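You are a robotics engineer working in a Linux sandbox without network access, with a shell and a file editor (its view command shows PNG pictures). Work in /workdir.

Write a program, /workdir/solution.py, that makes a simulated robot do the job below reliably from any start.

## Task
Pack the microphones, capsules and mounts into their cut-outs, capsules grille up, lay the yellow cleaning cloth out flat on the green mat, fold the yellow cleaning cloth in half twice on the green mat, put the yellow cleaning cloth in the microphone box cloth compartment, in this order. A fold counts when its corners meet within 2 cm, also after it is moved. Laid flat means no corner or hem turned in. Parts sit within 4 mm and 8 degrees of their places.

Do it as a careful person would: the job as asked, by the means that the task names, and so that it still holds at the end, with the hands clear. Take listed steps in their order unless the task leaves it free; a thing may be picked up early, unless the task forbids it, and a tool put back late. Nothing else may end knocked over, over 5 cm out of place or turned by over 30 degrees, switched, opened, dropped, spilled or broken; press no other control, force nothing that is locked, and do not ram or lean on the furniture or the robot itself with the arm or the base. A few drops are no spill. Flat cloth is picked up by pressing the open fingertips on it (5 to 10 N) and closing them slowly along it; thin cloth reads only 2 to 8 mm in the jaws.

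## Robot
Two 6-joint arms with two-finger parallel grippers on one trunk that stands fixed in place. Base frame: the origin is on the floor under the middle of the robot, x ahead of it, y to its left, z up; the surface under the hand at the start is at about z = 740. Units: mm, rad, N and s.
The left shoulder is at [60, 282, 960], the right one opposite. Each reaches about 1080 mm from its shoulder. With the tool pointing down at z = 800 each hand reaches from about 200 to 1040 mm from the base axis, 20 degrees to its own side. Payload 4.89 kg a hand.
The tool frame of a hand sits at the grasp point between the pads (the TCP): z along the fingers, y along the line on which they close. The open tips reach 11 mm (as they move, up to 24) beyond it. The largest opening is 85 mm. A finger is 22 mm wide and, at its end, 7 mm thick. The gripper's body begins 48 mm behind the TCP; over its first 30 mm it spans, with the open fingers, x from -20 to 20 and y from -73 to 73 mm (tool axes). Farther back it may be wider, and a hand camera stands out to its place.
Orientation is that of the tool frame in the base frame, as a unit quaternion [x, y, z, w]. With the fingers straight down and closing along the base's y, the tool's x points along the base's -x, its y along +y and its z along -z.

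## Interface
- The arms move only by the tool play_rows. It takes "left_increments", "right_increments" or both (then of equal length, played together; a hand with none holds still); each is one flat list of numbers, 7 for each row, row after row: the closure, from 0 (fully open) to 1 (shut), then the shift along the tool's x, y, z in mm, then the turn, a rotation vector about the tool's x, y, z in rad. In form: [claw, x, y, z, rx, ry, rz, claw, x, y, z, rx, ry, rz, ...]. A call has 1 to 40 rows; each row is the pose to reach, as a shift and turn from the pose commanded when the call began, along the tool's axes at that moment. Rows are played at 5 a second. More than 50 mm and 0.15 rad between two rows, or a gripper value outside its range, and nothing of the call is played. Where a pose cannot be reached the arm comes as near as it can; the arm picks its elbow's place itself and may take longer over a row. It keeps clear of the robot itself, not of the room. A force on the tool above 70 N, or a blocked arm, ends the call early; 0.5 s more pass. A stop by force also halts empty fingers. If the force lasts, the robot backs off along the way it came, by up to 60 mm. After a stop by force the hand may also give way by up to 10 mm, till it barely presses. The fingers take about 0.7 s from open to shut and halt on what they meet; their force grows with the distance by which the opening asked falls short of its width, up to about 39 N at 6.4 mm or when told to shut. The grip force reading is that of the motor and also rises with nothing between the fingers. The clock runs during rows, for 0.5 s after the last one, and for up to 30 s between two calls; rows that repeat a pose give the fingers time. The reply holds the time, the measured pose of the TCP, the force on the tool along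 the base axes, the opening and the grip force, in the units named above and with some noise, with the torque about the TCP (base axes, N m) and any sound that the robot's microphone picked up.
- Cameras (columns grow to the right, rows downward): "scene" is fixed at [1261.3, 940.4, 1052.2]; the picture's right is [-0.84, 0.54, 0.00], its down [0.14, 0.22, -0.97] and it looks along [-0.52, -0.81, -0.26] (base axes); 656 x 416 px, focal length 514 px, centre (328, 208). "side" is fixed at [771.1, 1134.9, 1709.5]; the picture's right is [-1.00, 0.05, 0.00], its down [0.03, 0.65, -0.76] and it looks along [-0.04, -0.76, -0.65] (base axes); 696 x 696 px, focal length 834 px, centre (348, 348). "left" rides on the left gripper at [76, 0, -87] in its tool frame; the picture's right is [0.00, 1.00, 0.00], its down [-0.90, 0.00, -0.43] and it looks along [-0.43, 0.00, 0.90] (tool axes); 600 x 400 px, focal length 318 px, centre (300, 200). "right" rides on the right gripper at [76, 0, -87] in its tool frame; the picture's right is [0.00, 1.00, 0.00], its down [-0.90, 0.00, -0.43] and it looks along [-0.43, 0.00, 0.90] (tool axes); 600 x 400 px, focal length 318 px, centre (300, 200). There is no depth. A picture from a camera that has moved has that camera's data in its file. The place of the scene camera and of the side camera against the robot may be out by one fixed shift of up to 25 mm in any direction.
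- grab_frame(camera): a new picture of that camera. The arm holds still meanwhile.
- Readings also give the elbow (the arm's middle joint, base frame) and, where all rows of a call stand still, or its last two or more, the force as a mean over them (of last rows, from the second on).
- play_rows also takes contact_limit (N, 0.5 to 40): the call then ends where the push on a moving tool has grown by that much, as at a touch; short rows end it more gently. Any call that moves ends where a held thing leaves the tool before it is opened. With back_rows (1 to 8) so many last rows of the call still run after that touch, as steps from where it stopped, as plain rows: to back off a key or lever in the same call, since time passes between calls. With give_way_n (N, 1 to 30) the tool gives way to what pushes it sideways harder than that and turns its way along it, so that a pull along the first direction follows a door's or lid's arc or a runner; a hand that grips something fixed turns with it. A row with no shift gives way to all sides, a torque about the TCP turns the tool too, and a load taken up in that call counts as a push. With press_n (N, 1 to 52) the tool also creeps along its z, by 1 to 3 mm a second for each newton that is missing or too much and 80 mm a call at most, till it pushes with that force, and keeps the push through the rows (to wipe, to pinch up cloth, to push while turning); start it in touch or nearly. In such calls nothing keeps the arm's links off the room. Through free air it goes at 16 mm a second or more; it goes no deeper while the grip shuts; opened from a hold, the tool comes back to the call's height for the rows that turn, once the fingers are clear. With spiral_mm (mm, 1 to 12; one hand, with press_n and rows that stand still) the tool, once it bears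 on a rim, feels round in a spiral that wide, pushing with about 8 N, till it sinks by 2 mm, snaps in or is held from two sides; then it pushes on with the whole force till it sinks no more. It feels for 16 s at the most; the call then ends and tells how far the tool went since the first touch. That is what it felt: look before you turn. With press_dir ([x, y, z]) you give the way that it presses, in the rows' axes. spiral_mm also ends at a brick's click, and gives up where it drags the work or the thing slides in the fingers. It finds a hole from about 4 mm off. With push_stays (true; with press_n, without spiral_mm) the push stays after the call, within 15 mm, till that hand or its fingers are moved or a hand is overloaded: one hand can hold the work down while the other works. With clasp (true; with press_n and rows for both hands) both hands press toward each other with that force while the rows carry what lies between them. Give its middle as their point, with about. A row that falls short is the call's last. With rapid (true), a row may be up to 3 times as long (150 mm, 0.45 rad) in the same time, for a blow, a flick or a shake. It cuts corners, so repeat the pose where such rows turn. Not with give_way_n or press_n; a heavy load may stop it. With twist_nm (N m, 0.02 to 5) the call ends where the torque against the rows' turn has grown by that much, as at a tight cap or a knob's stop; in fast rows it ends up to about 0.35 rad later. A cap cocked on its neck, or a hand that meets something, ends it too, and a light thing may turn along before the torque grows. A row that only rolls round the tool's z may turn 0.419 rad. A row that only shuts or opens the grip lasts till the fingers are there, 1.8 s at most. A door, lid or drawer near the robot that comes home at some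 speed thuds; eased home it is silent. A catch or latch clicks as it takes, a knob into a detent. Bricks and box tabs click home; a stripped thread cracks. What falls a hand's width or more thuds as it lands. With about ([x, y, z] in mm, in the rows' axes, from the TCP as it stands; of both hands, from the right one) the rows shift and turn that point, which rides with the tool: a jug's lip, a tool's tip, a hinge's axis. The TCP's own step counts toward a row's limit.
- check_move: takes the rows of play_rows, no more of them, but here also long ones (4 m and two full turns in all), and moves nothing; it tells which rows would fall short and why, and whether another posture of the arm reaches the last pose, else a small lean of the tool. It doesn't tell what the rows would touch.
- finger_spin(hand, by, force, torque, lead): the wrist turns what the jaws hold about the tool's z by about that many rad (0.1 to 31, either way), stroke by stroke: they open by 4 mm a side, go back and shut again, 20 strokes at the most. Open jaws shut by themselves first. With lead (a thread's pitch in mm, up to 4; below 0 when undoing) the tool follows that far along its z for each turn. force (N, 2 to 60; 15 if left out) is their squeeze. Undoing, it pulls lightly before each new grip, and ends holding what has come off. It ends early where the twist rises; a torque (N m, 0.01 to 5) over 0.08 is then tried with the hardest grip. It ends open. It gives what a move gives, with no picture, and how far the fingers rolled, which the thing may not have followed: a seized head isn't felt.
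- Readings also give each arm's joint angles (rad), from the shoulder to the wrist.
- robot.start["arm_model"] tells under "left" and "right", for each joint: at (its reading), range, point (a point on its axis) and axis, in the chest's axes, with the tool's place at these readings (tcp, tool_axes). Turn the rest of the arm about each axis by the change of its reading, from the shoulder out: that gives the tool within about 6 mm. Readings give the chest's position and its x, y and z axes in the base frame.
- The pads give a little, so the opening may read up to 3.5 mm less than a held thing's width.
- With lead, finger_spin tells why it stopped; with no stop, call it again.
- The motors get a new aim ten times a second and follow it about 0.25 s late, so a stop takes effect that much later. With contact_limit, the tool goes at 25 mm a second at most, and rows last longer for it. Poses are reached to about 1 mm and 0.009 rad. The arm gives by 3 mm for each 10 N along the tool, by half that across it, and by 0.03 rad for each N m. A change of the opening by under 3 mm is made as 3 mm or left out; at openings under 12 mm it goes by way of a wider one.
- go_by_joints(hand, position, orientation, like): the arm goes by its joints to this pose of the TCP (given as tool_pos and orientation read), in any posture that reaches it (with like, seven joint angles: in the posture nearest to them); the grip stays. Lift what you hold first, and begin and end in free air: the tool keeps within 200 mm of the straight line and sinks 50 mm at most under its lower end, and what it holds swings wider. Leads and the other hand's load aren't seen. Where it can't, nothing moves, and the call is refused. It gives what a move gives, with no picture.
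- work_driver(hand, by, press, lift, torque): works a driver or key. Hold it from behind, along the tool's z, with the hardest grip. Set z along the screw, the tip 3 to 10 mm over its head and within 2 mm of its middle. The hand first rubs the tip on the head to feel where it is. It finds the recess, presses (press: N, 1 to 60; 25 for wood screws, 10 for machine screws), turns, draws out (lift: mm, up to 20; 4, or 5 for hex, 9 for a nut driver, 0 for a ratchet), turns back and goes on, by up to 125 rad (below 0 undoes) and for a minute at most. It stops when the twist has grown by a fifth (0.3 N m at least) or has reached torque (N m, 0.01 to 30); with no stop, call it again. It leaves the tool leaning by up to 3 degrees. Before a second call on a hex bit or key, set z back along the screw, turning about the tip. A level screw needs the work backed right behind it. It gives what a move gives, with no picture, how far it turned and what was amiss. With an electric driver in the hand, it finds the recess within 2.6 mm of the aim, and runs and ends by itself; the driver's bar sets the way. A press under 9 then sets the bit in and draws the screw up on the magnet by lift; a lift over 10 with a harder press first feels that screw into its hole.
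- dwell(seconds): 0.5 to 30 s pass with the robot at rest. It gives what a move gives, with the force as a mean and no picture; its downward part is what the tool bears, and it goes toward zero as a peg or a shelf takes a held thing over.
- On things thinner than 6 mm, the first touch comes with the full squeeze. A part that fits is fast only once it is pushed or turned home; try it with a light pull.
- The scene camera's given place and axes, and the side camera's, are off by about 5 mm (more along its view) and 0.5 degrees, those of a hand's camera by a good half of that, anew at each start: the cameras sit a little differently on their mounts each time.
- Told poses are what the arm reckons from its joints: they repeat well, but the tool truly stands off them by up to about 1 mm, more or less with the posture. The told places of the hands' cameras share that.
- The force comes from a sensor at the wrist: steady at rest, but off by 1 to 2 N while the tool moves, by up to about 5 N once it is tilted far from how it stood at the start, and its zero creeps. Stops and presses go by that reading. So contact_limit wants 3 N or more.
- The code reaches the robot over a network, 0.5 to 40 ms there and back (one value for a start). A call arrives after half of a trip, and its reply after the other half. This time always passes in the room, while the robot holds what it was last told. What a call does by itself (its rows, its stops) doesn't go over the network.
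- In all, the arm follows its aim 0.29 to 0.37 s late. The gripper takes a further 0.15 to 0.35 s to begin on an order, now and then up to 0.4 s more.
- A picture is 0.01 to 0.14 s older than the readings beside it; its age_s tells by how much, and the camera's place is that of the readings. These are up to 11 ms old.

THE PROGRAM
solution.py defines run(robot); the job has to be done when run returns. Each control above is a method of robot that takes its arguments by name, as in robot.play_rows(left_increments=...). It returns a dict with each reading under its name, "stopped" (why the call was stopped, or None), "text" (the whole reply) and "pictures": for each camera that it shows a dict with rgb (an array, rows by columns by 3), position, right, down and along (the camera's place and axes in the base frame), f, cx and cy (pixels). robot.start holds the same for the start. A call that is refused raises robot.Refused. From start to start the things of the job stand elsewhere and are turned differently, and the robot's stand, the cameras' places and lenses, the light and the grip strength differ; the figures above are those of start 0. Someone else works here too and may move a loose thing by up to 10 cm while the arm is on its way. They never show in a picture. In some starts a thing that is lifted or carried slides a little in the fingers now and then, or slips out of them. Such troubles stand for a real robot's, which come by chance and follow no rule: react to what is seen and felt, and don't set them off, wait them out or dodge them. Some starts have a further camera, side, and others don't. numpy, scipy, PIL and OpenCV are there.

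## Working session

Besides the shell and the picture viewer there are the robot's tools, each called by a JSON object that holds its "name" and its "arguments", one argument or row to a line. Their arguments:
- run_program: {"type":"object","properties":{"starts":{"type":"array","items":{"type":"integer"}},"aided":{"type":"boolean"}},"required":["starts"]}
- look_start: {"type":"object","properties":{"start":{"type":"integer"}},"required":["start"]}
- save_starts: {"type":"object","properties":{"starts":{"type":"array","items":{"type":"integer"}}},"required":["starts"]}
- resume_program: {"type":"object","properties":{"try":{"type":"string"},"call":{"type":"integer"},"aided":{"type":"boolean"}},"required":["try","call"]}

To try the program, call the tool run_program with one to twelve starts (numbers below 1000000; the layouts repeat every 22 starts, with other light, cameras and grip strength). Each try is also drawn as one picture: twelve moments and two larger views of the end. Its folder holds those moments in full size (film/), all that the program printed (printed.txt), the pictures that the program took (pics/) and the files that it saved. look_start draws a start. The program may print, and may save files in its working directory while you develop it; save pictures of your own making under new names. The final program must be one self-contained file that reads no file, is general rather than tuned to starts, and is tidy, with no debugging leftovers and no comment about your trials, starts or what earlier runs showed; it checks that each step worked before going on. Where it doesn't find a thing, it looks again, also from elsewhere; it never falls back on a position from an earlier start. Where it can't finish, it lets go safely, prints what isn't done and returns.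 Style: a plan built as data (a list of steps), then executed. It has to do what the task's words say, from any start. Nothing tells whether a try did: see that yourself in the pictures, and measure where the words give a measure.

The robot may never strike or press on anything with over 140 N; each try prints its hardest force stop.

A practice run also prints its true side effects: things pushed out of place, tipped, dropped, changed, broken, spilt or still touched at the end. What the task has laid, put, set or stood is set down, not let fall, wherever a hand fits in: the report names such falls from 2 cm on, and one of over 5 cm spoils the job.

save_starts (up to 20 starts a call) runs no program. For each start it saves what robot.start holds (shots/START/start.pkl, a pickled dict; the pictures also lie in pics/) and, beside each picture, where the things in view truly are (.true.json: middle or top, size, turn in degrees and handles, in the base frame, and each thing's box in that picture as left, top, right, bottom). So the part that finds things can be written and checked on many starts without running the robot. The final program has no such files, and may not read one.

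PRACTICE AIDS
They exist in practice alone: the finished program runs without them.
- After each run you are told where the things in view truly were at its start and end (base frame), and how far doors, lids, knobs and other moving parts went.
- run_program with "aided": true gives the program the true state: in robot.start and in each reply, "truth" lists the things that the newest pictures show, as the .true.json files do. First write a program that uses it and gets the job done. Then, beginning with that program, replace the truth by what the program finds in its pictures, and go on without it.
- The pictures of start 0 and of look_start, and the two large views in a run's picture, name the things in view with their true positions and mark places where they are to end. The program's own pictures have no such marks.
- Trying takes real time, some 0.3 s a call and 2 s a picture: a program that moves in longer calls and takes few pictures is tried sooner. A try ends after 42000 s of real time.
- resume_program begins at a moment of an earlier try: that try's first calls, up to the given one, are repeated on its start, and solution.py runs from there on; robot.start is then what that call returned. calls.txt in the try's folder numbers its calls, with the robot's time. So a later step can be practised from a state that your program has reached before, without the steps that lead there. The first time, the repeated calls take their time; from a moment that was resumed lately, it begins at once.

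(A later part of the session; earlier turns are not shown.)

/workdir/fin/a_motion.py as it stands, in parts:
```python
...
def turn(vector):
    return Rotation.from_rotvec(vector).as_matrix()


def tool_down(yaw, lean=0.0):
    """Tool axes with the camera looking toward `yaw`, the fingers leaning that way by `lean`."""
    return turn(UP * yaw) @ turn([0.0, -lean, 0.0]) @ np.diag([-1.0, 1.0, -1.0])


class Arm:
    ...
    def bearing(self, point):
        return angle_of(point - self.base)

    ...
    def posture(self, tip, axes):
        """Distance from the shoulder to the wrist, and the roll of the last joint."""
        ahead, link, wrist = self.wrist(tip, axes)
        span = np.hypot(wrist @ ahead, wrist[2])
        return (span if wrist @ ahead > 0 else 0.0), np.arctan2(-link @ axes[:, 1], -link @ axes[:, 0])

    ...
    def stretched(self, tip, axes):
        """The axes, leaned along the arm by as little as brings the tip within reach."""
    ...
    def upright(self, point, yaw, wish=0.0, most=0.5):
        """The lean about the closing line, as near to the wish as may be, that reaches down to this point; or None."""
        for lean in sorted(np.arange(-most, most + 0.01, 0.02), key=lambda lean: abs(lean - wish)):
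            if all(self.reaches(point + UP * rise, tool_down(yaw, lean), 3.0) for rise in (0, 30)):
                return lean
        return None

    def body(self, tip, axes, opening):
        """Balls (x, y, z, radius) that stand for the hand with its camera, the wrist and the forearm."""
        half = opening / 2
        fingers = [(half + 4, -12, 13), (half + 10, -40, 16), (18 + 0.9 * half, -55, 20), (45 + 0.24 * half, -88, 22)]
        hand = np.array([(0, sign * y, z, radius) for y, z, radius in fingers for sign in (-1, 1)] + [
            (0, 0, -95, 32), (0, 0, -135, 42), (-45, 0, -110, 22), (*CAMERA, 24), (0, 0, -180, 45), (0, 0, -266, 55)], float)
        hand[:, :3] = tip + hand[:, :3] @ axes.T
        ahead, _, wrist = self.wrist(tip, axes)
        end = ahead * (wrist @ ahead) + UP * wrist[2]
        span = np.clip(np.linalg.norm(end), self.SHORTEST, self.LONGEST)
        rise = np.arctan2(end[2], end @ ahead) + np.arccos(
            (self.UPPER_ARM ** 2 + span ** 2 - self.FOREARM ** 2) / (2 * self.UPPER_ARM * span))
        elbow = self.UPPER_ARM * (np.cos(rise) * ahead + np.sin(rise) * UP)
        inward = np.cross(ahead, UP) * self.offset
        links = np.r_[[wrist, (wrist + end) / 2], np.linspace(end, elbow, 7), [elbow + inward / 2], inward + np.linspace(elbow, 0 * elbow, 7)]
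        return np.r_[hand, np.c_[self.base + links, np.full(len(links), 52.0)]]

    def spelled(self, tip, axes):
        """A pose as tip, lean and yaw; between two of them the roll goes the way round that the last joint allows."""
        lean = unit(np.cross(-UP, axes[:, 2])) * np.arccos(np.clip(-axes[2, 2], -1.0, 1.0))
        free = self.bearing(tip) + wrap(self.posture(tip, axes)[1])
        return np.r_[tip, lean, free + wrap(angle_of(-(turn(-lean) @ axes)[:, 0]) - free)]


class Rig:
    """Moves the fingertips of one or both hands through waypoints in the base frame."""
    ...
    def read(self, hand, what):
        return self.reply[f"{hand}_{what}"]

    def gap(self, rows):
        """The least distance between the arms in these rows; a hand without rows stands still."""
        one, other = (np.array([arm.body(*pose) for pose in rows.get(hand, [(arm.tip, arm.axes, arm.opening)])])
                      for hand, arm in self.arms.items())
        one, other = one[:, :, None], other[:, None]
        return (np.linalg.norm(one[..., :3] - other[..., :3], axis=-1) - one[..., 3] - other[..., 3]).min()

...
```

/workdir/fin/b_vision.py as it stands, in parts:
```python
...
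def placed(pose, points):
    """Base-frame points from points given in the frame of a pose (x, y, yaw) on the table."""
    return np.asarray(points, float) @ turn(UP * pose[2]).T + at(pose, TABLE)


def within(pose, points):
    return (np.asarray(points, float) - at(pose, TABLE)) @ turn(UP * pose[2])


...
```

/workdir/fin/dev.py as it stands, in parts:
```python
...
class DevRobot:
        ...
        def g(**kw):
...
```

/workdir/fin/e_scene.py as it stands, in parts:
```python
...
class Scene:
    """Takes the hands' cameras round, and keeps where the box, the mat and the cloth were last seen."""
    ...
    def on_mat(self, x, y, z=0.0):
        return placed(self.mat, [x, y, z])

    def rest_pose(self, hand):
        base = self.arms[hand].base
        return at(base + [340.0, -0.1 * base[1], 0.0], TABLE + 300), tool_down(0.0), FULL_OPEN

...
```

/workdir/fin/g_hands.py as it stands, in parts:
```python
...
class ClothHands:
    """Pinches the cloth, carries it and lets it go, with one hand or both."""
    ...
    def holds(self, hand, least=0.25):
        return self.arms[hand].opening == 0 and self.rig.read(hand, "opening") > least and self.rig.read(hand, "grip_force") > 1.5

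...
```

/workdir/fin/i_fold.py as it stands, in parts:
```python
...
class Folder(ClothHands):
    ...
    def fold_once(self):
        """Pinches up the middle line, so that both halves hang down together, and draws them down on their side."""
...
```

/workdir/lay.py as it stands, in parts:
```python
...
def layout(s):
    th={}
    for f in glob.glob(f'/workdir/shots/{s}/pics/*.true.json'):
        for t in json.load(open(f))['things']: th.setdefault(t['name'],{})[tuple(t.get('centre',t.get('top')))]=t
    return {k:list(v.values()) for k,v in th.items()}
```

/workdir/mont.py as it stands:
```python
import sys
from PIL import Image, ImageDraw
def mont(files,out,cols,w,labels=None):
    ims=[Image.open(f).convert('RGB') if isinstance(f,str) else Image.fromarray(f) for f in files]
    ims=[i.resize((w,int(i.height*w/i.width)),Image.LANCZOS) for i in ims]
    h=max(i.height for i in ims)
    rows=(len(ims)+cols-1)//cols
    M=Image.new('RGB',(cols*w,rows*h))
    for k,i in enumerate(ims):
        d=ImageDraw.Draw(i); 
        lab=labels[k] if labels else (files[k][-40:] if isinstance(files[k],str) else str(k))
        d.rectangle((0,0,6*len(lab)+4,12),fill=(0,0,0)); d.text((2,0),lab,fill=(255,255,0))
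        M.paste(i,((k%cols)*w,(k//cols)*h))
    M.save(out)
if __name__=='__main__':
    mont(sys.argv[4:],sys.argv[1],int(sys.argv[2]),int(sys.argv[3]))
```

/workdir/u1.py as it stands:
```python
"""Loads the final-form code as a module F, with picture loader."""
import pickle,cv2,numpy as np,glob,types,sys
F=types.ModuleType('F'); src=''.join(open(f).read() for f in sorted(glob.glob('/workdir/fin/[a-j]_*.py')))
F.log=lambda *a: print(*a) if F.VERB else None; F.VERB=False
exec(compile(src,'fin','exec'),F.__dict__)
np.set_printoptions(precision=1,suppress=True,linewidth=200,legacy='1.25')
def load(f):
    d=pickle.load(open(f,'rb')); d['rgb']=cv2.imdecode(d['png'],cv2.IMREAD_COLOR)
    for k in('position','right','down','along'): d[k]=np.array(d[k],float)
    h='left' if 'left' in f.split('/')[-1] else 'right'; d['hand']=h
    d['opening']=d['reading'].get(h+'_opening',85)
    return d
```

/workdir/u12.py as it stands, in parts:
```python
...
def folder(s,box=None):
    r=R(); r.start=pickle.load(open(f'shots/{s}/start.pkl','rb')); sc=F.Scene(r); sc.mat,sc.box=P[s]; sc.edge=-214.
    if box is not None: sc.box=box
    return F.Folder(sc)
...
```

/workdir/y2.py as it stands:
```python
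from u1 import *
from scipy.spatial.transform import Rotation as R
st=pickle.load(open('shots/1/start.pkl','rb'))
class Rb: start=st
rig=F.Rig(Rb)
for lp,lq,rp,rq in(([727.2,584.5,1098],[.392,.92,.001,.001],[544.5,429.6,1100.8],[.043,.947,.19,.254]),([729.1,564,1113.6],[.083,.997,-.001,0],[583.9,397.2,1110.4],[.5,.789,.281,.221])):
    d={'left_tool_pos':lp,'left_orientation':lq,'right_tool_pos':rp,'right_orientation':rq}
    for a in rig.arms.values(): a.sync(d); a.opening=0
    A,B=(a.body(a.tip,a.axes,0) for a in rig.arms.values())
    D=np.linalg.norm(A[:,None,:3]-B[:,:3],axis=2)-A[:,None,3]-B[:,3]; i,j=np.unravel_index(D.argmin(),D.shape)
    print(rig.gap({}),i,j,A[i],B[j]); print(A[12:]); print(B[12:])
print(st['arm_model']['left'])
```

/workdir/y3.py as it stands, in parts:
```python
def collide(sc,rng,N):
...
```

```bash
cd /workdir; cat > u15.py <<'EOF'
from u1 import *
import re,collections
st=pickle.load(open('shots/1/start.pkl','rb'))
class Rb: start=st
rig=F.Rig(Rb)
names=['f1','f1','f2','f2','f3','f3','f4','f4','b95','b135','back','cam','b180','w3','wrist','w1']+['fore%d'%i for i in range(7)]+['elb']+['up%d'%i for i in range(7)]
grp=np.array([0]*8+[1,1,1,2,3,4,5,5]+[6]*7+[7]+[8]*7); gn=['fing','body','cam','b180','w3','wrist','fore','elb','up']
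stops=[];free=[]
for f in sorted(glob.glob('runs/041_start*/collide.pkl')):
    D=pickle.load(open(f,'rb'))
    for rows,t in D:
        ks=[int(k) for k in re.findall(r'\(row (\d+): the arm would meet',t)]
        if not ks and 'every row' not in t: continue
        k=min(ks) if ks else 39
        G=[]
        for i in range(7,min(k,38)):
            A,B=(rig.arms[h].body(*rows[h][i]) for h in F.HANDS)
            d=np.linalg.norm(A[:,None,:3]-B[:,:3],axis=2)-A[:,None,3]-B[:,3]
            G.append([[d[grp==a][:,grp==b].min() for b in range(9)] for a in range(9)])
        G=np.array(G)
        if ks:
            if k<=8: print('early',k,t[:120]); continue
            stops.append(G[-1]); 
            if len(G)>2: free.append(G[:-2].min(0))
        else: free.append(G.min(0))
free=np.array(free); stops=np.array(stops); pickle.dump((free,stops),open('coll.pkl','wb'))
lo=np.percentile(free,0,axis=0); lo=np.minimum(lo,lo.T)
print(gn); print(lo.round())
for s in stops:
    e=s-lo; a,b=np.unravel_index(e.argmin(),e.shape); a2,b2=np.unravel_index(s.argmin(),s.shape)
    print(gn[a],gn[b],round(s[a,b]),round(e[a,b]),'| min',gn[a2],gn[b2],round(s.min()))
EOF
python3 u15.py
```

```text
early 8 left hand would fall short: row 8 (row 8: the arm would meet the other arm; short by 9.0 mm and 0.035 rad; another postu
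['fing', 'body', 'cam', 'b180', 'w3', 'wrist', 'fore', 'elb', 'up']
[[-39. -35. -36. -10.  42.  44. 107. 172. 124.]
 [-35. -44. -41. -29.  -4.  27.  84. 123.  77.]
 [-36. -41. -18. -66.   0.  11.  76. 124. 120.]
 [-10. -29. -66. -49. -33.  -1.  63.  90.  51.]
 [ 42.  -4.   0. -33. -74. -66.  13.  44.  30.]
 [ 44.  27.  11.  -1. -66.  -0.  55.  45. -10.]
 [107.  84.  76.  63.  13.  55. 170. 175. 122.]
 [172. 123. 124.  90.  44.  45. 175. 331. 255.]
 [124.  77. 120.  51.  30. -10. 122. 255. 207.]]
wrist wrist 40 40 | min w3 w3 -28
up w3 28 -2 | min up w3 28
wrist b180 23 24 | min wrist w3 -8
wrist b180 19 20 | min wrist w3 -6
body body -21 23 | min w3 w3 -30
wrist b180 5 6 | min wrist w3 -16
wrist b180 24 25 | min w3 w3 -25
wrist b180 19 20 | min wrist w3 -8
wrist b180 15 16 | min wrist w3 -14
cam body -11 30 | min cam body -11
up elb 281 26 | min wrist w3 -9
wrist b180 -4 -3 | min wrist w3 -24
wrist b180 24 25 | min wrist w3 -10
cam cam -8 10 | min wrist w3 -10
wrist b180 9 10 | min wrist w3 -25
wrist b180 9 10 | min wrist w3 -27
cam body -27 14 | min wrist w3 -30
fing fing -17 22 | min wrist w3 -29
up up 232 24 | min wrist w3 -9
fore cam 72 -4 | min b180 cam -57
wrist b180 23 24 | min wrist w3 -14
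wrist fore 46 -9 | min wrist w3 -4
wrist b180 28 29 | min wrist w3 -14
up up 225 17 | min wrist w3 -28
cam body -25 16 | min wrist w3 -25
wrist b180 25 26 | min wrist w3 -10
up up 221 14 | min wrist w3 -29
up up 233 25 | min wrist w3 -10
up elb 254 -1 | min wrist w3 -9
wrist b180 22 23 | min wrist w3 -28
up up 223 16 | min wrist w3 -27
wrist b180 29 30 | min wrist w3 -8
wrist b180 24 25 | min w3 w3 -26
up up 219 11 | min fing body -23
wrist b180 35 37 | min wrist w3 -18
wrist b180 14 16 | min wrist w3 -29
up elb 264 9 | min wrist w3 -7
wrist b180 34 35 | min wrist w3 -10
wrist b180 26 27 | min wrist w3 -30
up b180 44 -8 | min up w3 26
fing fing -6 32 | min w3 w3 -24
wrist b180 27 28 | min wrist w3 -7
wrist b180 13 14 | min wrist w3 -19
wrist b180 25 26 | min wrist w3 -10
wrist b180 19 20 | min cam body -18
wrist b180 3 4 | min wrist w3 -19
wrist b180 23 24 | min wrist w3 -24
wrist b180 35 36 | min wrist w3 -12
fore body 84 0 | min wrist w3 -8
wrist body 47 20 | min w3 w3 -29
wrist b180 12 13 | min wrist w3 -3
up up 245 37 | min wrist w3 -9
wrist b180 9 11 | min wrist w3 -23
up up 239 32 | min cam fing 2
wrist fore 67 12 | min wrist w3 -9
wrist b180 19 20 | min wrist w3 -29
cam cam 25 43 | min cam cam 25
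wrist b180 13 14 | min wrist w3 -21
up up 238 31 | min wrist w3 -13
up up 230 23 | min wrist w3 -10
body body -29 14 | min w3 w3 -34
wrist b180 28 29 | min wrist w3 -10
up up 239 32 | min wrist w3 -2
wrist b180 32 33 | min w3 w3 -25
wrist b180 -2 -1 | min wrist w3 -12
```

```bash
cd /workdir; cat fake6.py; python3 - <<'EOF'
import re
s=open('/workdir/fin/a_motion.py').read()
old=s[s.index("        links = np.r_[[wrist, (wrist + end) / 2]"):s.index("    def spelled")]
new='''        links = [(np.r_[[wrist, (wrist + end) / 2], np.linspace(end, elbow, 7)], 52.0),
                 (np.r_[[elbow + inward / 2], inward + np.linspace(elbow, 0 * elbow, 7)], 84.0)]
        return np.concatenate([hand] + [np.c_[self.base + points, np.full(len(points), radius)] for points, radius in links])

'''
s=s.replace(old,new).replace("the hand with its camera, the wrist and the forearm.","the hand with its camera and the arm, with the room that the robot keeps round it.")
open('/workdir/fin/a_motion.py','w').write(s)
EOF
python3 y2.py | head -3; cat lay.py | head -30
```

```text
"""Dry run of the final-form program on a painted world."""
from fake2 import *
import time,re
from multiprocessing import Pool
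def one(n):
    f=Fake2(int(n)); d=f'/tmp/f{n}'; os.makedirs(d,exist_ok=True); os.chdir(d); os.environ['W']='2.9'
    G={}; exec(compile(open('/workdir/solution.py').read(),'/workdir/solution.py','exec'),G); S,P,F,D=(G[k] for k in('Scene','Packer','Flattener','Folder'))
    def lb(j): j.box=f.box.copy(); j.errors['left']=np.zeros(6)
    def insp(j,a=0): f.box=j.box; return j.look('left',j.box,340)
    S.locate_box=lb; S.calibrate=lambda j,h:j.errors.setdefault(h,np.zeros(6)); S.inspect=insp; S.track_box=lambda j,p:True; P.pack=lambda j,a,b:None; P.check=lambda j:None; D.check_stowed=lambda j:None
    c=np.array(layout(n)['yellow cleaning cloth'][0]['own_corners'],float); heap=cv2.convexHull(np.float32(dv.within(f.mat,np.r_[c,[c[:3].mean(0)+[60,-10,0]]])[:,:2]))[:,0].astype(float)
    see=S.see_cloth; k=[0]; x0=-110 if n==15 else -170; y0=-184
    def ear(i):
        s=square(x0,y0,294,294); p=s[i]; return np.array([*s[:i],p+.1*(s[i-1]-p),p+.1*(s[(i+1)%4]-p),*s[i+1:]])
    polys=[heap,np.array([(x0+230,-205),(x0+260,-60),(x0+200,190),(x0+60,30)],float),ear(2),ear(0),ear(1),square(x0,y0,294,294),square(max(x0+140,-20)-150,-190,299,149),square(-239,-189,299,149),square(-89,-189,149,149),square(-240,-189,143,149)]
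    def see2(j,*a):
        f.poly=polys[min(k[0],9)]; k[0]+=1; return see(j,*a)
    S.see_cloth=see2
    pr=f.play_rows
    def pr2(**kw):
        st=None
        if kw.get('contact_limit')==3: kw['left_increments']=kw['left_increments'][:28]; st='touch'
        return dict(pr(**kw),stopped=st,left_grip_force=20,right_grip_force=20)
    f.play_rows=pr2; t=time.time()
    G['MOST_FAILURES']=1; G['run'](f); L=open('log.txt').read().split('\n'); out=[]
    for l in L:
        m=re.match(r'(SPREAD \S+ \S+|DRAW|FETCH \w+|POSES.*|STOW .*|edge.*|LOST.*|MEET.*|FAILED.*|Trace.*|  File.*|\w*Error.*|parking.*)',l)
        if m: out.append(m[1].replace('SPREAD ','S').replace('DRAPE True','D'))
    return f'{n} t={f.t:.0f} cpu={time.time()-t:.0f} '+'; '.join(out)[:600]
if __name__=='__main__':
    with Pool(2) as p:
        for r in p.imap(one,[int(a) for a in sys.argv[1:]] or range(22)): print(r,flush=True)
14.782862996689886 24 13 [ 281.3  375.  1344.5   84. ] [ 424.   347.7 1294.1   55. ]
[[ 726.8  584.3 1254.    45. ]
 [ 726.6  584.2 1340.    55. ]
import json,glob,pickle
import numpy as np
def layout(s):
    th={}
    for f in glob.glob(f'/workdir/shots/{s}/pics/*.true.json'):
        for t in json.load(open(f))['things']: th.setdefault(t['name'],{})[tuple(t.get('centre',t.get('top')))]=t
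    return {k:list(v.values()) for k,v in th.items()}
```

```bash
cd /workdir; python3 y2.py | grep -v '^ *\[' | head -2 | cut -c1-200; cat > u16.py <<'EOF'
from u1 import *
import dv
from lay import layout
for n in (1,0,10,20):
    st=pickle.load(open(f'shots/{n}/start.pkl','rb'))
    class Rb: start=st
    m=layout(n)['green mat'][0] if 'green mat' in layout(n) else None
    if m is None: print(layout(n).keys()); break
    c=m.get('centre',m.get('top')); sc=F.Scene(Rb); sc.mat=np.r_[c[:2],np.radians(-45)]
    print(n,c,m['yaw'],[F.within(sc.mat,a.base)[:2] for a in sc.arms.values()])
    for x,z in((-100,335),(-200,315),(-230,290),(-260,335),(-260,260),(-260,150),(-245,260)):
        out=[]
        for yr,yl in ((-140,70),(-150,40)):
          for lean in (0,-.3,.3):
            rows={}
            for h,y in(('left',yl),('right',yr)):
                a=sc.arms[h]; p=sc.on_mat(x,y,z); ax=F.tool_down(a.bearing(p),lean*(h=='left')); rows[h]=[(p,a.stretched(p,ax),0)]
            out.append(round(sc.rig.gap(rows)))
        print('  ',x,z,out, round(np.degrees(np.arccos(-rows['right'][0][1][2,2]))))
EOF
python3 u16.py
```

```text
14.782862996689886 24 13 [ 281.3  375.  1344.5   84. ] [ 424.   347.7 1294.1   55. ]
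25.64952274330443 24 13 [ 278.2  368.  1345.4   84. ] [ 431.6  343.4 1290.6   55. ]
1 [845.0, 350.0, 740.0] -135.0 [array([-604.6, -505.5]), array([  -10.7, -1099.5])]
   -100 335 [123, 96, 92, 103, 90, 80] 25
   -200 315 [111, 50, 79, 99, 63, 70] 26
   -230 290 [106, 45, 74, 95, 61, 62] 25
   -260 335 [91, 30, 76, 101, 44, 67] 30
   -260 260 [101, 46, 68, 91, 64, 56] 25
   -260 150 [102, 77, 57, 79, 84, 39] 19
   -245 260 [106, 48, 70, 91, 66, 56] 24
0 [845.0, 279.0, 740.0] -135.0 [array([-654.6, -455.4]), array([  -60.7, -1049.3])]
   -100 335 [108, 118, 83, 81, 101, 69] 14
   -200 315 [101, 73, 69, 76, 80, 55] 15
   -230 290 [93, 68, 60, 68, 78, 47] 14
   -260 335 [106, 59, 68, 85, 66, 53] 18
   -260 260 [85, 69, 52, 60, 79, 38] 13
   -260 150 [57, 88, 32, 31, 83, 17] 6
   -245 260 [84, 70, 53, 59, 81, 39] 12
10 [880.0, 314.0, 740.0] -135.0 [array([-654.8, -504.9]), array([  -60.8, -1098.8])]
   -100 335 [125, 120, 97, 105, 111, 85] 24
   -200 315 [119, 68, 84, 98, 71, 72] 24
   -230 290 [116, 58, 78, 95, 71, 66] 23
   -260 335 [105, 47, 80, 102, 59, 72] 28
   -260 260 [113, 55, 73, 90, 73, 58] 22
   -260 150 [100, 87, 57, 73, 96, 41] 16
   -245 260 [111, 58, 74, 90, 76, 59] 22
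20 [845.0, 208.0, 740.0] -135.0 [array([-705.1, -405.2]), array([-111.1, -999.2])]
   -100 335 [73, 91, 70, 50, 73, 57] 5
   -200 315 [62, 94, 53, 38, 82, 41] 5
   -230 290 [52, 87, 42, 28, 74, 30] 3
   -260 335 [69, 79, 52, 45, 89, 38] 7
   -260 260 [43, 85, 33, 17, 65, 20] 1
   -260 150 [28, 80, 22, 12, 60, 17] 0
   -245 260 [42, 87, 34, 19, 66, 23] 1
```

```bash
cd /workdir; for s in 2202 2214 2220 2200 2207 2219; do echo == $s; grep -n -A7 '^SLIDE' runs/039_start$s/log.txt | grep -E 'SLIDE|POSES|#' | grep -v ' pic ' | cut -c1-190 | awk '/SLIDE/{print; n=0; next} /POSES/{print; next} {n++; if(n==2) print}' | head -24; done
```

```text
== 2202
285:SLIDE [69.6 -1.3] 0.2
286-POSES [0.22, 0.15]
288-  #190 t=431.4 n=13 l [681.4, 428.2, 765.0] F[0.7, -0.2, 4.1] o39.3 g0.1 r [602.5, 351.6, 765.3] F[0.7, -2.3, 4.4] o40.3 g0.6
294:SLIDE [  6.  -20.6] 4.9
295-POSES [0.22, 0.2]
297-  #196 t=449.0 n=9 l [682.9, 428.9, 766.9] F[0.1, 0.1, 0.7] o39.5 g0.0 r [601.0, 349.4, 765.7] F[1.1, -1.8, 6.0] o39.3 g1.7
303:SLIDE [  4.2 -21.8] 5.5
304-POSES [0.22, 0.2]
306-  #202 t=466.6 n=9 l [681.8, 429.0, 767.2] F[0.8, 0.7, 1.7] o40.3 g0.0 r [600.2, 351.0, 765.6] F[-1.4, -1.4, 5.1] o40.3 g0.4
312:SLIDE [  3.8 -21.9] 5.5
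313-POSES [0.22, 0.2]
315-  #208 t=484.1 n=9 l [682.1, 430.1, 769.0] F[0.4, -0.4, 1.7] o40.3 g0.1 r [600.9, 349.9, 765.6] F[-0.4, -1.3, 4.4] o39.3 g0.9
321:SLIDE [  4.1 -21.4] 5.4
322-POSES [0.22, 0.2]
324-  #214 t=501.6 n=9 l [681.8, 429.1, 767.3] F[0.5, 0.3, 1.5] o40.3 g0.0 r [600.7, 349.7, 765.5] F[-0.6, -2.3, 4.8] o39.3 g0.4
442:SLIDE [68.  -0.7] 0.4
443-POSES [0.22, 0.15]
445-  #300 t=784.6 n=13 l [682.9, 429.6, 765.2] F[0.3, 0.3, 3.5] o40.3 g0.6 r [601.4, 350.9, 765.2] F[1.0, -2.0, 5.1] o40.3 g1.3
451:SLIDE [  6.3 -16.8] 3.8
452-POSES [0.22, 0.15]
454-  #306 t=802.2 n=9 l [684.4, 429.6, 768.6] F[0.1, 0.0, 1.4] o39.3 g0.0 r [599.9, 350.2, 765.5] F[0.7, -2.5, 5.2] o39.3 g1.1
460:SLIDE [  4.7 -17.9] 4.3
461-POSES [0.22, 0.15]
463-  #312 t=819.8 n=9 l [683.8, 429.6, 767.0] F[0.1, -0.2, 1.5] o40.0 g0.0 r [601.4, 350.3, 765.3] F[0.4, -2.2, 4.5] o39.5 g0.9
== 2214
342:SLIDE [69.7  1. ] -0.9
343-POSES [0.22, 0.15]
345-  #233 t=553.2 n=14 l [682.3, 359.9, 765.2] F[1.5, -0.9, 4.9] o40.3 g0.5 r [601.4, 280.4, 765.5] F[0.7, -1.0, 3.9] o40.1 g0.2
351:SLIDE [14.9  8.9] -2.3
352-POSES [0.22, 0.15]
354-  #239 t=571.1 n=10 l [682.5, 361.1, 767.1] F[1.2, 0.7, 1.5] o39.1 g0.1 r [601.1, 279.9, 765.5] F[0.7, -0.9, 3.3] o40.1 g0.2
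360:SLIDE [14.8  9.2] -2.3
361-POSES [0.22, 0.15]
363-  #245 t=589.0 n=10 l [681.0, 360.0, 766.0] F[0.7, -0.1, 1.3] o40.3 g0.2 r [601.3, 280.6, 765.7] F[0.2, -1.5, 2.9] o40.1 g0.0
369:SLIDE [14.7  9.1] -2.4
370-POSES [0.22, 0.15]
372-  #251 t=606.9 n=10 l [682.1, 360.1, 766.5] F[0.7, -0.4, 1.2] o39.1 g0.0 r [601.0, 279.5, 766.5] F[0.7, -1.1, 1.4] o39.6 g0.1
378:SLIDE [14.9  9.2] -2.3
379-POSES [0.22, 0.15]
381-  #257 t=624.7 n=10 l [681.4, 360.8, 766.8] F[0.8, 0.4, 1.1] o39.1 g0.1 r [600.7, 279.4, 765.9] F[0.2, -0.4, 1.5] o40.3 g0.4
== 2220
535:SLIDE [70.1  3.2] -0.8
536-POSES [0.22, 0.16]
538-  #380 t=961.0 n=14 l [684.9, 285.0, 764.8] F[0.9, -1.4, 4.7] o40.4 g0.3 r [602.0, 213.3, 764.8] F[0.1, -0.6, 4.0] o40.0 g0.4
544:SLIDE [26.5 23.8] -5.6
545-POSES [0.22, 0.15]
547-  #386 t=978.9 n=11 l [683.1, 285.9, 765.2] F[0.7, 0.3, 4.5] o39.6 g0.2 r [601.9, 211.4, 765.0] F[-0.5, -1.0, 4.0] o40.0 g0.0
553:SLIDE [17.6 20.5] -5.1
554-POSES [0.22, 0.15]
556-  #392 t=996.6 n=10 l [684.1, 287.0, 765.0] F[1.4, -0.6, 4.0] o39.6 g0.7 r [601.6, 210.7, 764.5] F[-0.9, 0.0, 3.0] o40.4 g0.3
562:SLIDE [ 8.5 26.5] -6.8
563-POSES [0.22, 0.15]
565-  #398 t=1014.8 n=10 l [683.4, 284.3, 765.1] F[0.4, -1.6, 4.7] o40.0 g0.9 r [601.5, 211.7, 764.6] F[-0.4, 0.0, 2.9] o39.2 g0.4
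571:SLIDE [ 6.4 27.5] -7.0
572-POSES [0.22, 0.15]
574-  #404 t=1033.1 n=10 l [684.8, 286.5, 764.9] F[0.5, -1.3, 4.2] o40.8 g1.6 r [602.0, 212.6, 764.9] F[0.1, -0.6, 5.1] o39.2 g1.4
== 2200
460:SLIDE [65.1 -1.2] 0.2
461-POSES [0.22, 0.15]
463-  #323 t=794.3 n=13 l [681.0, 357.0, 765.4] F[0.2, -1.3, 3.7] o39.6 g0.2 r [600.6, 280.8, 764.7] F[0.6, -0.8, 5.0] o40.8 g0.0
469:SLIDE [ 4.3 11.4] -2.7
470-POSES [0.22, 0.15]
472-  #329 t=811.9 n=9 l [678.8, 358.1, 765.3] F[0.8, -0.5, 4.4] o40.4 g0.5 r [600.5, 279.1, 764.4] F[0.8, -1.0, 5.8] o39.6 g0.7
478:SLIDE [0.2 6.1] -1.4
479-POSES [0.3, 0.5]
481-  #335 t=828.6 n=5 l [649.2, 389.2, 746.2] F[-0.7, -0.1, 0.0] o60.4 g0.1 r [556.4, 300.0, 742.0] F[-0.3, 0.0, -0.7] o60.0 g0.0
499:SLIDE [157.7   5.7] -0.2
500-POSES [0.19, 0.16]
502-  #348 t=861.1 n=20 l [681.9, 357.7, 765.9] F[-0.3, -2.0, 5.3] o40.0 g0.3 r [598.9, 278.4, 765.0] F[1.2, -0.6, 4.8] o40.8 g0.4
508:SLIDE [ 0.8 -0.3] 0.1
512-POSES [0.27, 0.21]
514-  #355 t=876.4 n=21 l [629.2, 425.1, 745.7] F[-2.5, 0.0, 0.3] o60.4 g0.0 r [533.0, 332.4, 744.5] F[-1.0, -0.6, -1.0] o60.0 g0.1
== 2207
372:SLIDE [69.1 -0.1] 0.1
373-POSES [0.22, 0.15]
375-  #256 t=554.2 n=13 l [683.5, 357.9, 765.2] F[-0.5, -2.0, 5.2] o40.5 g1.4 r [603.6, 279.4, 765.0] F[0.7, -0.4, 4.9] o39.6 g0.7
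381:SLIDE [ 1.5 -2.5] 0.5
382-POSES [0.34, 0.5]
384-  #262 t=571.2 n=5 l [652.5, 390.5, 746.2] F[2.5, 0.3, 0.2] o60.5 g0.1 r [561.0, 299.3, 742.4] F[-1.2, 0.3, 0.9] o59.6 g0.1
400:SLIDE [162.   -2.9] 0.8
401-POSES [0.22, 0.16]
403-  #273 t=597.2 n=20 l [682.9, 356.9, 766.9] F[1.0, -1.4, 4.2] o40.0 g0.5 r [603.6, 277.5, 765.8] F[0.8, -1.3, 5.2] o40.7 g0.2
409:SLIDE [ 0.5 -0.8] 0.2
413-POSES [0.27, 0.21]
415-  #280 t=612.8 n=21 l [629.8, 424.7, 746.8] F[0.9, -0.7, -0.9] o61.2 g0.1 r [536.5, 331.1, 744.2] F[-0.1, 0.1, 1.6] o60.5 g0.1
== 2219
428:SLIDE [68.5  1.9] 0.0
429-POSES [0.22, 0.15]
431-  #298 t=765.4 n=13 l [683.6, 431.2, 765.0] F[0.7, -1.9, 4.8] o40.5 g0.7 r [604.0, 351.5, 764.4] F[2.6, -1.1, 5.6] o40.5 g1.1
437:SLIDE [0.5 0.9] -0.0
438-POSES [0.23, 0.5]
440-  #304 t=782.3 n=5 l [654.6, 465.4, 747.4] F[1.7, 1.1, -1.7] o60.5 g0.0 r [560.5, 372.7, 742.5] F[2.1, 0.5, 1.4] o61.3 g0.1
456:SLIDE [155.9  -1.3] 1.3
457-POSES [0.22, 0.15]
459-  #315 t=813.6 n=20 l [685.4, 432.3, 765.9] F[1.1, -1.4, 5.8] o40.8 g1.1 r [602.4, 350.5, 765.2] F[2.3, -0.3, 4.0] o40.5 g1.0
465:SLIDE [0.5 0.3] 0.1
469-POSES [0.23, 0.52]
471-  #322 t=831.5 n=28 l [626.9, 492.3, 746.4] F[2.3, 1.3, -0.8] o59.9 g0.1 r [532.8, 402.4, 742.3] F[2.2, 0.9, 1.8] o59.1 g0.0
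```

```bash
cd /workdir; sed -n '285,304p' runs/039_start2202/log.txt | cut -c1-200; sed -n '535,548p' runs/039_start2220/log.txt | cut -c1-200;  sed -n '400,404p' runs/039_start2207/log.txt | cut -c1-200
```

```text
SLIDE [69.6 -1.3] 0.2
POSES [0.22, 0.15]
  #189 t=428.2 n=28 l [731.4, 379.9, 773.3] F[-0.3, 0.5, 0.7] o39.3 g0.1 r [649.4, 300.4, 774.4] F[-0.2, -0.4, -0.1] o40.0 g0.1
  #190 t=431.4 n=13 l [681.4, 428.2, 765.0] F[0.7, -0.2, 4.1] o39.3 g0.1 r [602.5, 351.6, 765.3] F[0.7, -2.3, 4.4] o40.3 g0.6
  #191 t=433.1 n=5 l [681.2, 428.5, 834.0] F[0.7, 0.2, 1.2] o39.3 g0.0 r [602.8, 350.6, 832.4] F[-0.1, -0.9, -0.1] o40.0 g0.0
  #192 t=434.1 n=2 l [732.2, 477.5, 863.3] F[0.1, -0.2, 1.2] o39.3 g0.1 r [552.0, 302.0, 862.3] F[0.0, -0.9, -0.4] o40.0 g0.0
  #193 t=440.0 n=26 l [707.1, 339.0, 1005.1] F[0.2, 0.2, 0.9] o83.7 g0.2 r [397.2, -378.0, 1059.9] F[0.3, -0.3, 0.2] o82.7 g0.2
  #194 pic p048 left [[659, 482, 742], [660, 474, 741], [848, 250, 741], [847, 260, 742]] 0.51 748.0
STAGE {'name': 'fold1', 'pic': 48, 't': 440.0, 'true': [[-225.0, -37.0, 2.0], [-219.0, -42.0, 1.0], [73.0, -68.0, 1.0], [65.0, -62.0, 2.0]], 'open': 0.51, 'top': 8.0, 'spread': 299.0, 'spread3': 299.0
SLIDE [  6.  -20.6] 4.9
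POSES [0.22, 0.2]
  #195 t=446.6 n=28 l [690.9, 421.1, 773.3] F[0.1, 0.1, 1.6] o39.5 g0.0 r [600.4, 346.6, 771.0] F[-0.3, -1.2, -0.1] o42.1 g0.1
  #196 t=449.0 n=9 l [682.9, 428.9, 766.9] F[0.1, 0.1, 0.7] o39.5 g0.0 r [601.0, 349.4, 765.7] F[1.1, -1.8, 6.0] o39.3 g1.7
  #197 t=450.7 n=5 l [682.5, 429.0, 837.2] F[0.4, 1.0, 1.0] o39.5 g0.1 r [600.9, 349.8, 832.2] F[0.0, -1.2, 0.0] o38.7 g0.1
  #198 t=451.7 n=2 l [733.5, 478.3, 866.7] F[-0.3, 0.2, 1.5] o39.5 g0.0 r [550.8, 300.7, 861.8] F[-0.3, -1.1, -0.5] o38.7 g0.0
  #199 t=457.6 n=26 l [707.1, 338.7, 1006.1] F[0.5, 0.3, 0.3] o85.3 g0.1 r [403.4, -378.2, 1061.4] F[-0.2, -0.5, -0.2] o85.3 g0.0
  #200 pic p049 left [[659, 483, 742], [660, 475, 741], [846, 250, 741], [845, 260, 742]] 0.5 749.0
STAGE {'name': 'fold1', 'pic': 49, 't': 457.6, 'true': [[-226.0, -37.0, 2.0], [-219.0, -41.0, 1.0], [71.0, -69.0, 1.0], [64.0, -63.0, 2.0]], 'open': 0.5, 'top': 9.0, 'spread': 299.0, 'spread3': 299.0,
SLIDE [  4.2 -21.8] 5.5
POSES [0.22, 0.2]
SLIDE [70.1  3.2] -0.8
POSES [0.22, 0.16]
  #379 t=957.6 n=28 l [734.0, 236.6, 773.8] F[0.2, 0.0, 1.2] o40.4 g0.0 r [651.0, 161.4, 773.7] F[-1.6, 0.2, 1.5] o40.0 g0.1
  #380 t=961.0 n=14 l [684.9, 285.0, 764.8] F[0.9, -1.4, 4.7] o40.4 g0.3 r [602.0, 213.3, 764.8] F[0.1, -0.6, 4.0] o40.0 g0.4
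  #381 t=962.7 n=5 l [684.4, 284.5, 833.6] F[0.2, -0.2, 0.3] o40.4 g0.0 r [601.8, 212.6, 833.1] F[-1.4, 0.2, 1.1] o40.0 g0.0
  #382 t=963.7 n=2 l [737.2, 330.0, 862.8] F[0.1, 0.2, 0.4] o40.4 g0.1 r [549.1, 166.9, 862.5] F[-1.1, 0.4, 1.2] o40.0 g0.1
  #383 t=969.5 n=26 l [708.1, 196.5, 1004.3] F[0.5, -0.3, 0.6] o83.6 g0.0 r [402.4, -379.7, 1061.6] F[-1.4, 0.5, 2.0] o84.8 g0.0
  #384 pic p067 left [[661, 326, 742], [879, 129, 741], [883, 137, 746], [656, 323, 743]] 0.5 753.0
STAGE {'name': 'fold1', 'pic': 67, 't': 969.5, 'true': [[-214.0, -47.0, 2.0], [80.0, -33.0, 1.0], [77.0, -24.0, 6.0], [-215.0, -53.0, 3.0]], 'open': 0.5, 'top': 13.0, 'spread': 296.0, 'spread3': 296.0
SLIDE [26.5 23.8] -5.6
POSES [0.22, 0.15]
  #385 t=976.1 n=28 l [700.6, 271.8, 773.7] F[0.2, 0.0, 0.9] o39.6 g0.2 r [625.0, 188.1, 772.6] F[-0.8, 0.5, 0.9] o40.0 g0.1
  #386 t=978.9 n=11 l [683.1, 285.9, 765.2] F[0.7, 0.3, 4.5] o39.6 g0.2 r [601.9, 211.4, 765.0] F[-0.5, -1.0, 4.0] o40.0 g0.0
  #387 t=980.5 n=5 l [683.0, 285.8, 832.7] F[0.7, -0.2, 0.3] o39.6 g0.2 r [601.3, 211.5, 833.0] F[-1.1, -0.3, 0.3] o40.0 g0.0
SLIDE [162.   -2.9] 0.8
POSES [0.22, 0.16]
  #272 t=592.5 n=20 l [797.7, 243.3, 773.9] F[-0.5, -0.1, 0.2] o39.6 g0.0 r [714.5, 161.3, 770.1] F[0.2, 0.8, 0.2] o40.5 g0.2
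  #273 t=597.2 n=20 l [682.9, 356.9, 766.9] F[1.0, -1.4, 4.2] o40.0 g0.5 r [603.6, 277.5, 765.8] F[0.8, -1.3, 5.2] o40.7 g0.2
  #274 t=598.9 n=5 l [682.0, 358.0, 834.3] F[-0.6, -0.7, 0.0] o39.6 g0.1 r [603.4, 277.5, 833.0] F[-0.2, 0.6, -0.2] o40.5 g0.0
```

```bash
cd /workdir; grep -E '^(mat|edge|parking|FAILED|calib)' runs/039_start2212/log.txt | head -12; grep -n -B3 -m1 FAILED runs/039_start2212/log.txt | cut -c1-500; cat xh.py; cat u12.py | head -30
```

```text
calib left [676.5 139.1] 279.98 0.98 [ 3.6 -0.  -1.8] [-0.36, 0.37, -0.11]
mat [846.1 349.9   5.5] 0.775
parking [  28.5 -359.4] [321.4 -63.6 -63.7 -55. ]
edge -214.0
FAILED fold the cloth in half the hands can't reach the line of the fold
FAILED fold the cloth in half the hands can't reach the line of the fold
FAILED fold the cloth in half the hands can't reach the line of the fold
FAILED fold the cloth in half the hands can't reach the line of the fold
FAILED fold the cloth in half the hands can't reach the line of the fold
FAILED fold the cloth in half the hands can't reach the line of the fold
FAILED fold the cloth in half the hands can't reach the line of the fold
473-  #333 pic p060 left [[829, 134, 741], [1021, 351, 744], [809, 551, 741], [615, 330, 742]] 0.98 749.0
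474-STAGE {'name': 'look', 'pic': 60, 't': 877.2, 'true': [[140.0, -165.0, 1.0], [123.0, 124.0, 4.0], [-168.0, 116.0, 1.0], [-149.0, -177.0, 2.0]], 'open': 0.98, 'top': 9.0, 'spread': 417.0, 'spread3': 417.0, 'area': 1.03, 'quad': [[-155.0, -178.0], [142.0, -166.0], [125.0, 126.0], [-170.0, 121.0]], 'gaps': [5.3, 2.1, 1.4, 5.1]}
475-STEP fold the cloth in half
476:FAILED fold the cloth in half the hands can't reach the line of the fold
def setup(robot,box,mat,err):
    sc=Scene(robot); sc.errors['left']=np.r_[err[:3],np.radians(err[3:])]; sc.mat=np.r_[mat[:2],np.radians(mat[2])]; sc.box=np.r_[box[:2],np.radians(box[2])]
    return sc,Folder(sc)
def look(f,l=HALF,w=HALF,h=300.,lev=5.):
    q=quadrangle(f.scene.see_cloth(h,lev,np.pi/2*(l>w+50)),f.scene.mat); log('MEASURED',np.array([c.lengths[0] for c in q]),[round(c.gap,1) for c in q]); return [c.point for c in q]
from u1 import *
class R: pass
P=pickle.load(open('parked.pkl','rb'))
def folder(s,box=None):
    r=R(); r.start=pickle.load(open(f'shots/{s}/start.pkl','rb')); sc=F.Scene(r); sc.mat,sc.box=P[s]; sc.edge=-214.
    if box is not None: sc.box=box
    return F.Folder(sc)
if __name__=='__main__':
  for s in map(int,sys.argv[1:]):
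    f=folder(s); sc=f.scene; f.corners=F.placed(sc.mat,[(-240,-189,0),(-97,-189,0),(-97,-40,0),(-240,-40,0)])
    print(s,F.within(sc.mat,F.at(sc.box,0))[:2],F.within(sc.mat,F.at(F.compartment_of(sc.box),0))[:2],round(np.degrees(F.wrap(sc.box[2]-sc.mat[2]))))
    for q in range(4):
        way=F.heading(sc.box[2]+q*np.pi/2); out=[]
        for tilt in (.6,.45,.3):
            C=f.into_box(way,tilt); o=[]
            for h,course in C.items():
                arm=f.arms[h]; best=None
                for side,lean in F.itertools.product((1,-1),np.arange(-.6,.71,.05)):
                    poses=[(p,F.tilted(F.tool_down(l+side*np.pi/2,side*lean),F.heading(l),t),op) for p,l,t,op in course]
                    rolls=np.array([arm.posture(*p[:2])[1] for p in poses])
                    if all(arm.reaches(*p[:2],3) for p in poses) and abs(np.diff(rolls)).max()<2:
                        rooms=[F.room_at_box(sc.box,arm.body(*p)) for p in poses]; c=(round(min(rooms)),int(np.argmin(rooms)),side,round(lean,2))
                        best=max(best or c,c)
                o.append(best)
            out.append((tilt,f.poses_along(C) is not None,o))
        print('   q',q,'tw',round(np.degrees(F.wrap(F.angle_of(way)-sc.mat[2]-np.pi))),out)
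```

```bash
cd /workdir; cat > u17.py <<'EOF'
"""fold_once plan feasibility over layouts and cloth poses"""
from u12 import *
import collections
def square(mat,x0,y0,rot,S=295):
    c=np.array([(0,0),(S,0),(S,S),(0,S)],float)-S/2; R_=F.turn(F.UP*rot)[:2,:2]; c=c@R_.T+[x0+S/2,y0+S/2]
    pts=np.concatenate([np.linspace(a,b,S,endpoint=False) for a,b in zip(c,np.roll(c,-1,0))])
    return F.placed(mat,np.c_[pts,np.zeros(len(pts))])
class Done(Exception): pass
def test(s,x0,y0,rot):
    f=folder(s); sc=f.scene; sc.last_outline=square(sc.mat,x0,y0,rot)
    for h,a in sc.arms.items(): a.tip,a.axes,a.opening=sc.rest_pose(h)
    def pinch(g,*a): raise Done(g)
    f.pinch=pinch
    try: f.fold_once()
    except Done as d: return {h[0]:round(57*np.hypot(*g.axes[2,:2])) for h,g in d.args[0].items()}
    except F.Halt as e: return None
if __name__=='__main__':
  for s in (12,1,0,10,20):
    for rot in (-.08,-.04,0,.04,.08):
        print(s,rot,[ (lambda r:'--' if r is None else f"{r['l']}/{r['r']}")(test(s,x0,y0,rot)) for x0 in(-180,-165,-150,-135) for y0 in(-195,-175,-160)])
EOF
python3 u17.py
```

```text
12 -0.08 ['0/3', '0/8', '0/11', '0/3', '0/8', '--', '0/3', '0/8', '--', '0/3', '0/8', '--']
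12 -0.04 ['0/3', '0/8', '--', '0/3', '0/8', '--', '0/3', '0/8', '--', '0/3', '0/8', '--']
12 0 ['0/3', '0/8', '--', '0/3', '0/8', '--', '0/3', '0/8', '--', '0/3', '0/8', '--']
12 0.04 ['0/3', '0/8', '--', '0/3', '0/8', '--', '0/3', '0/8', '--', '0/3', '0/8', '--']
12 0.08 ['0/3', '0/8', '--', '0/3', '0/8', '--', '0/3', '0/8', '--', '0/3', '0/8', '0/11']
1 -0.08 ['0/3', '0/8', '0/11', '0/3', '0/8', '0/11', '0/3', '0/8', '--', '0/3', '0/8', '--']
1 -0.04 ['0/3', '0/8', '--', '0/3', '0/8', '--', '0/3', '0/8', '--', '0/3', '0/8', '--']
1 0 ['0/3', '0/8', '--', '0/3', '0/8', '--', '0/3', '0/8', '--', '0/3', '0/8', '--']
1 0.04 ['0/3', '0/8', '--', '0/3', '0/8', '--', '0/3', '0/8', '--', '0/3', '0/8', '--']
1 0.08 ['0/3', '0/8', '--', '0/3', '0/8', '--', '0/3', '0/8', '--', '0/3', '0/8', '0/11']
0 -0.08 ['0/0', '0/0', '0/0', '0/0', '0/0', '0/0', '0/0', '0/0', '0/0', '0/0', '0/0', '0/0']
0 -0.04 ['0/0', '0/0', '0/0', '0/0', '0/0', '0/0', '0/0', '0/0', '0/0', '0/0', '0/0', '0/0']
0 0 ['0/0', '0/0', '0/0', '0/0', '0/0', '0/0', '0/0', '0/0', '0/0', '0/0', '0/0', '0/0']
0 0.04 ['0/0', '0/0', '0/0', '0/0', '0/0', '0/0', '0/0', '0/0', '0/0', '0/0', '0/0', '0/1']
0 0.08 ['0/0', '0/0', '0/0', '0/0', '0/0', '0/0', '0/0', '0/0', '0/0', '0/0', '0/0', '0/1']
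10 -0.08 ['0/3', '--', '--', '0/3', '0/8', '--', '0/3', '0/8', '0/11', '0/3', '1/8', '3/11']
10 -0.04 ['0/3', '--', '--', '0/3', '--', '--', '0/3', '0/8', '0/11', '0/3', '0/8', '2/11']
10 0 ['0/3', '--', '--', '0/3', '0/8', '--', '0/3', '0/8', '0/11', '0/3', '--', '--']
10 0.04 ['0/3', '--', '--', '0/3', '0/8', '0/11', '0/3', '0/8', '0/11', '0/3', '--', '--']
10 0.08 ['0/3', '0/8', '0/11', '0/3', '0/8', '0/11', '0/3', '--', '--', '0/3', '--', '--']
20 -0.08 ['0/0', '0/0', '0/0', '0/0', '0/0', '0/0', '0/0', '0/0', '0/0', '0/0', '0/0', '0/0']
20 -0.04 ['0/0', '0/0', '0/0', '0/0', '0/0', '0/0', '0/0', '0/0', '0/0', '0/0', '0/0', '0/0']
20 0 ['0/0', '0/0', '0/0', '0/0', '0/0', '0/0', '0/0', '0/0', '0/0', '0/0', '0/0', '0/0']
20 0.04 ['0/0', '0/0', '0/0', '0/0', '0/0', '0/0', '0/0', '0/0', '0/0', '0/0', '0/0', '0/0']
20 0.08 ['0/0', '0/0', '0/0', '0/0', '0/0', '0/0', '0/0', '0/0', '0/0', '0/0', '0/0', '0/0']
```

```bash
cd /workdir; cat > u18.py <<'EOF'
from u17 import *
oo=F.ClothHands.options
def options(self,hand,holds,twist,swing,course,dodges):
    r=list(oo(self,hand,holds,twist,swing,course,dodges)); print(hand,len(r),[(round(c,2),round(57*np.hypot(*g.axes[2,:2]))) for c,g,p in r])
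    arm=self.arms[hand]
    if not r:
      for side in (np.pi/2,-np.pi/2):
        for dodge in (0,.3,-.3):
            hold=holds[0]; yaw=hold.line+side; spot=hold.spot; lean=arm.upright(spot,yaw,dodge)
            if lean is None: print('  none'); continue
            axes=F.tool_down(yaw,lean); last=F.tool_down(yaw+twist,arm.upright(course[-1],yaw+twist,dodge,.36) or dodge)
            car=[(p,m@axes) for p,m in swing]+[(p,last) for p in course]
            print('  ',side,dodge,round(lean,2),[(F.within(self.scene.mat,p).round().tolist(),np.round(arm.posture(p,arm.stretched(p,a)),1).tolist()) for p,a in car])
    return r
F.ClothHands.options=options
print(test(12,-165,-160,0)); print(test(10,-165,-175,-.04))
EOF
python3 u18.py
```

```text
left 14 [(0.46, 0), (0.81, 8), (0.87, 9), (1.11, 14), (1.22, 17), (1.16, 14), (1.53, 25), (0.45, 0), (0.81, 8), (0.84, 9), (1.22, 17), (1.09, 14), (1.49, 24), (1.14, 14)]
right 0 []
  none
  none
  none
   -1.5707963267948966 0 0.18 [([-18.0, -143.0, 90.0], [805.7, 0.1]), ([16.0, -140.0, 99.0], [804.1, 0.4]), ([47.0, -129.0, 108.0], [806.0, 0.8]), ([74.0, -110.0, 117.0], [804.8, 1.0]), ([95.0, -84.0, 126.0], [804.7, 1.3]), ([108.0, -54.0, 135.0], [805.7, 1.6]), ([112.0, -22.0, 144.0], [805.4, 1.8]), ([112.0, -72.0, 94.0], [805.7, 1.8]), ([112.0, -144.0, 29.0], [803.8, 1.8]), ([112.0, -174.0, 5.0], [803.5, 1.9])]
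   -1.5707963267948966 0.3 0.3 [([-18.0, -143.0, 90.0], [777.5, 0.1]), ([16.0, -140.0, 99.0], [784.9, 0.5]), ([47.0, -129.0, 108.0], [803.7, 0.8]), ([74.0, -110.0, 117.0], [804.2, 1.1]), ([95.0, -84.0, 126.0], [805.4, 1.4]), ([108.0, -54.0, 135.0], [805.5, 1.6]), ([112.0, -22.0, 144.0], [807.7, 1.8]), ([112.0, -72.0, 94.0], [805.3, 1.9]), ([112.0, -144.0, 29.0], [805.4, 1.9]), ([112.0, -174.0, 5.0], [804.9, 2.0])]
   -1.5707963267948966 -0.3 0.18 [([-18.0, -143.0, 90.0], [805.7, 0.1]), ([16.0, -140.0, 99.0], [804.1, 0.4]), ([47.0, -129.0, 108.0], [806.0, 0.8]), ([74.0, -110.0, 117.0], [804.8, 1.0]), ([95.0, -84.0, 126.0], [804.7, 1.3]), ([108.0, -54.0, 135.0], [805.7, 1.6]), ([112.0, -22.0, 144.0], [813.5, 1.7]), ([112.0, -72.0, 94.0], [805.7, 1.8]), ([112.0, -144.0, 29.0], [804.6, 1.8]), ([112.0, -174.0, 5.0], [804.8, 1.8])]
None
left 14 [(0.47, 0), (0.79, 7), (0.87, 9), (0.93, 7), (1.23, 17), (0.99, 7), (1.53, 25), (0.46, 0), (0.82, 8), (0.79, 7), (1.23, 17), (0.92, 7), (1.5, 24), (0.97, 7)]
right 0 []
  none
  none
  none
   -1.5707963267948966 0 0.12 [([-23.0, -158.0, 90.0], [804.4, 0.1]), ([12.0, -154.0, 99.0], [805.2, 0.5]), ([44.0, -141.0, 108.0], [805.9, 0.8]), ([72.0, -119.0, 117.0], [805.2, 1.1]), ([94.0, -91.0, 126.0], [805.1, 1.3]), ([107.0, -57.0, 135.0], [804.8, 1.6]), ([112.0, -22.0, 144.0], [805.6, 1.8]), ([112.0, -72.0, 94.0], [804.8, 1.9]), ([112.0, -144.0, 29.0], [806.0, 1.9]), ([112.0, -174.0, 5.0], [805.7, 1.9])]
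   -1.5707963267948966 0.3 0.3 [([-23.0, -158.0, 90.0], [762.8, 0.2]), ([12.0, -154.0, 99.0], [773.6, 0.5]), ([44.0, -141.0, 108.0], [801.7, 0.8]), ([72.0, -119.0, 117.0], [803.9, 1.1]), ([94.0, -91.0, 126.0], [804.9, 1.4]), ([107.0, -57.0, 135.0], [805.9, 1.7]), ([112.0, -22.0, 144.0], [814.9, 1.9]), ([112.0, -72.0, 94.0], [805.7, 2.0]), ([112.0, -144.0, 29.0], [804.2, 2.0]), ([112.0, -174.0, 5.0], [803.6, 2.0])]
   -1.5707963267948966 -0.3 0.12 [([-23.0, -158.0, 90.0], [804.4, 0.1]), ([12.0, -154.0, 99.0], [805.2, 0.5]), ([44.0, -141.0, 108.0], [805.9, 0.8]), ([72.0, -119.0, 117.0], [805.2, 1.1]), ([94.0, -91.0, 126.0], [805.1, 1.3]), ([107.0, -57.0, 135.0], [804.8, 1.6]), ([112.0, -22.0, 144.0], [820.0, 1.8]), ([112.0, -72.0, 94.0], [805.1, 1.8]), ([112.0, -144.0, 29.0], [805.8, 1.8]), ([112.0, -174.0, 5.0], [805.7, 1.8])]
None
```

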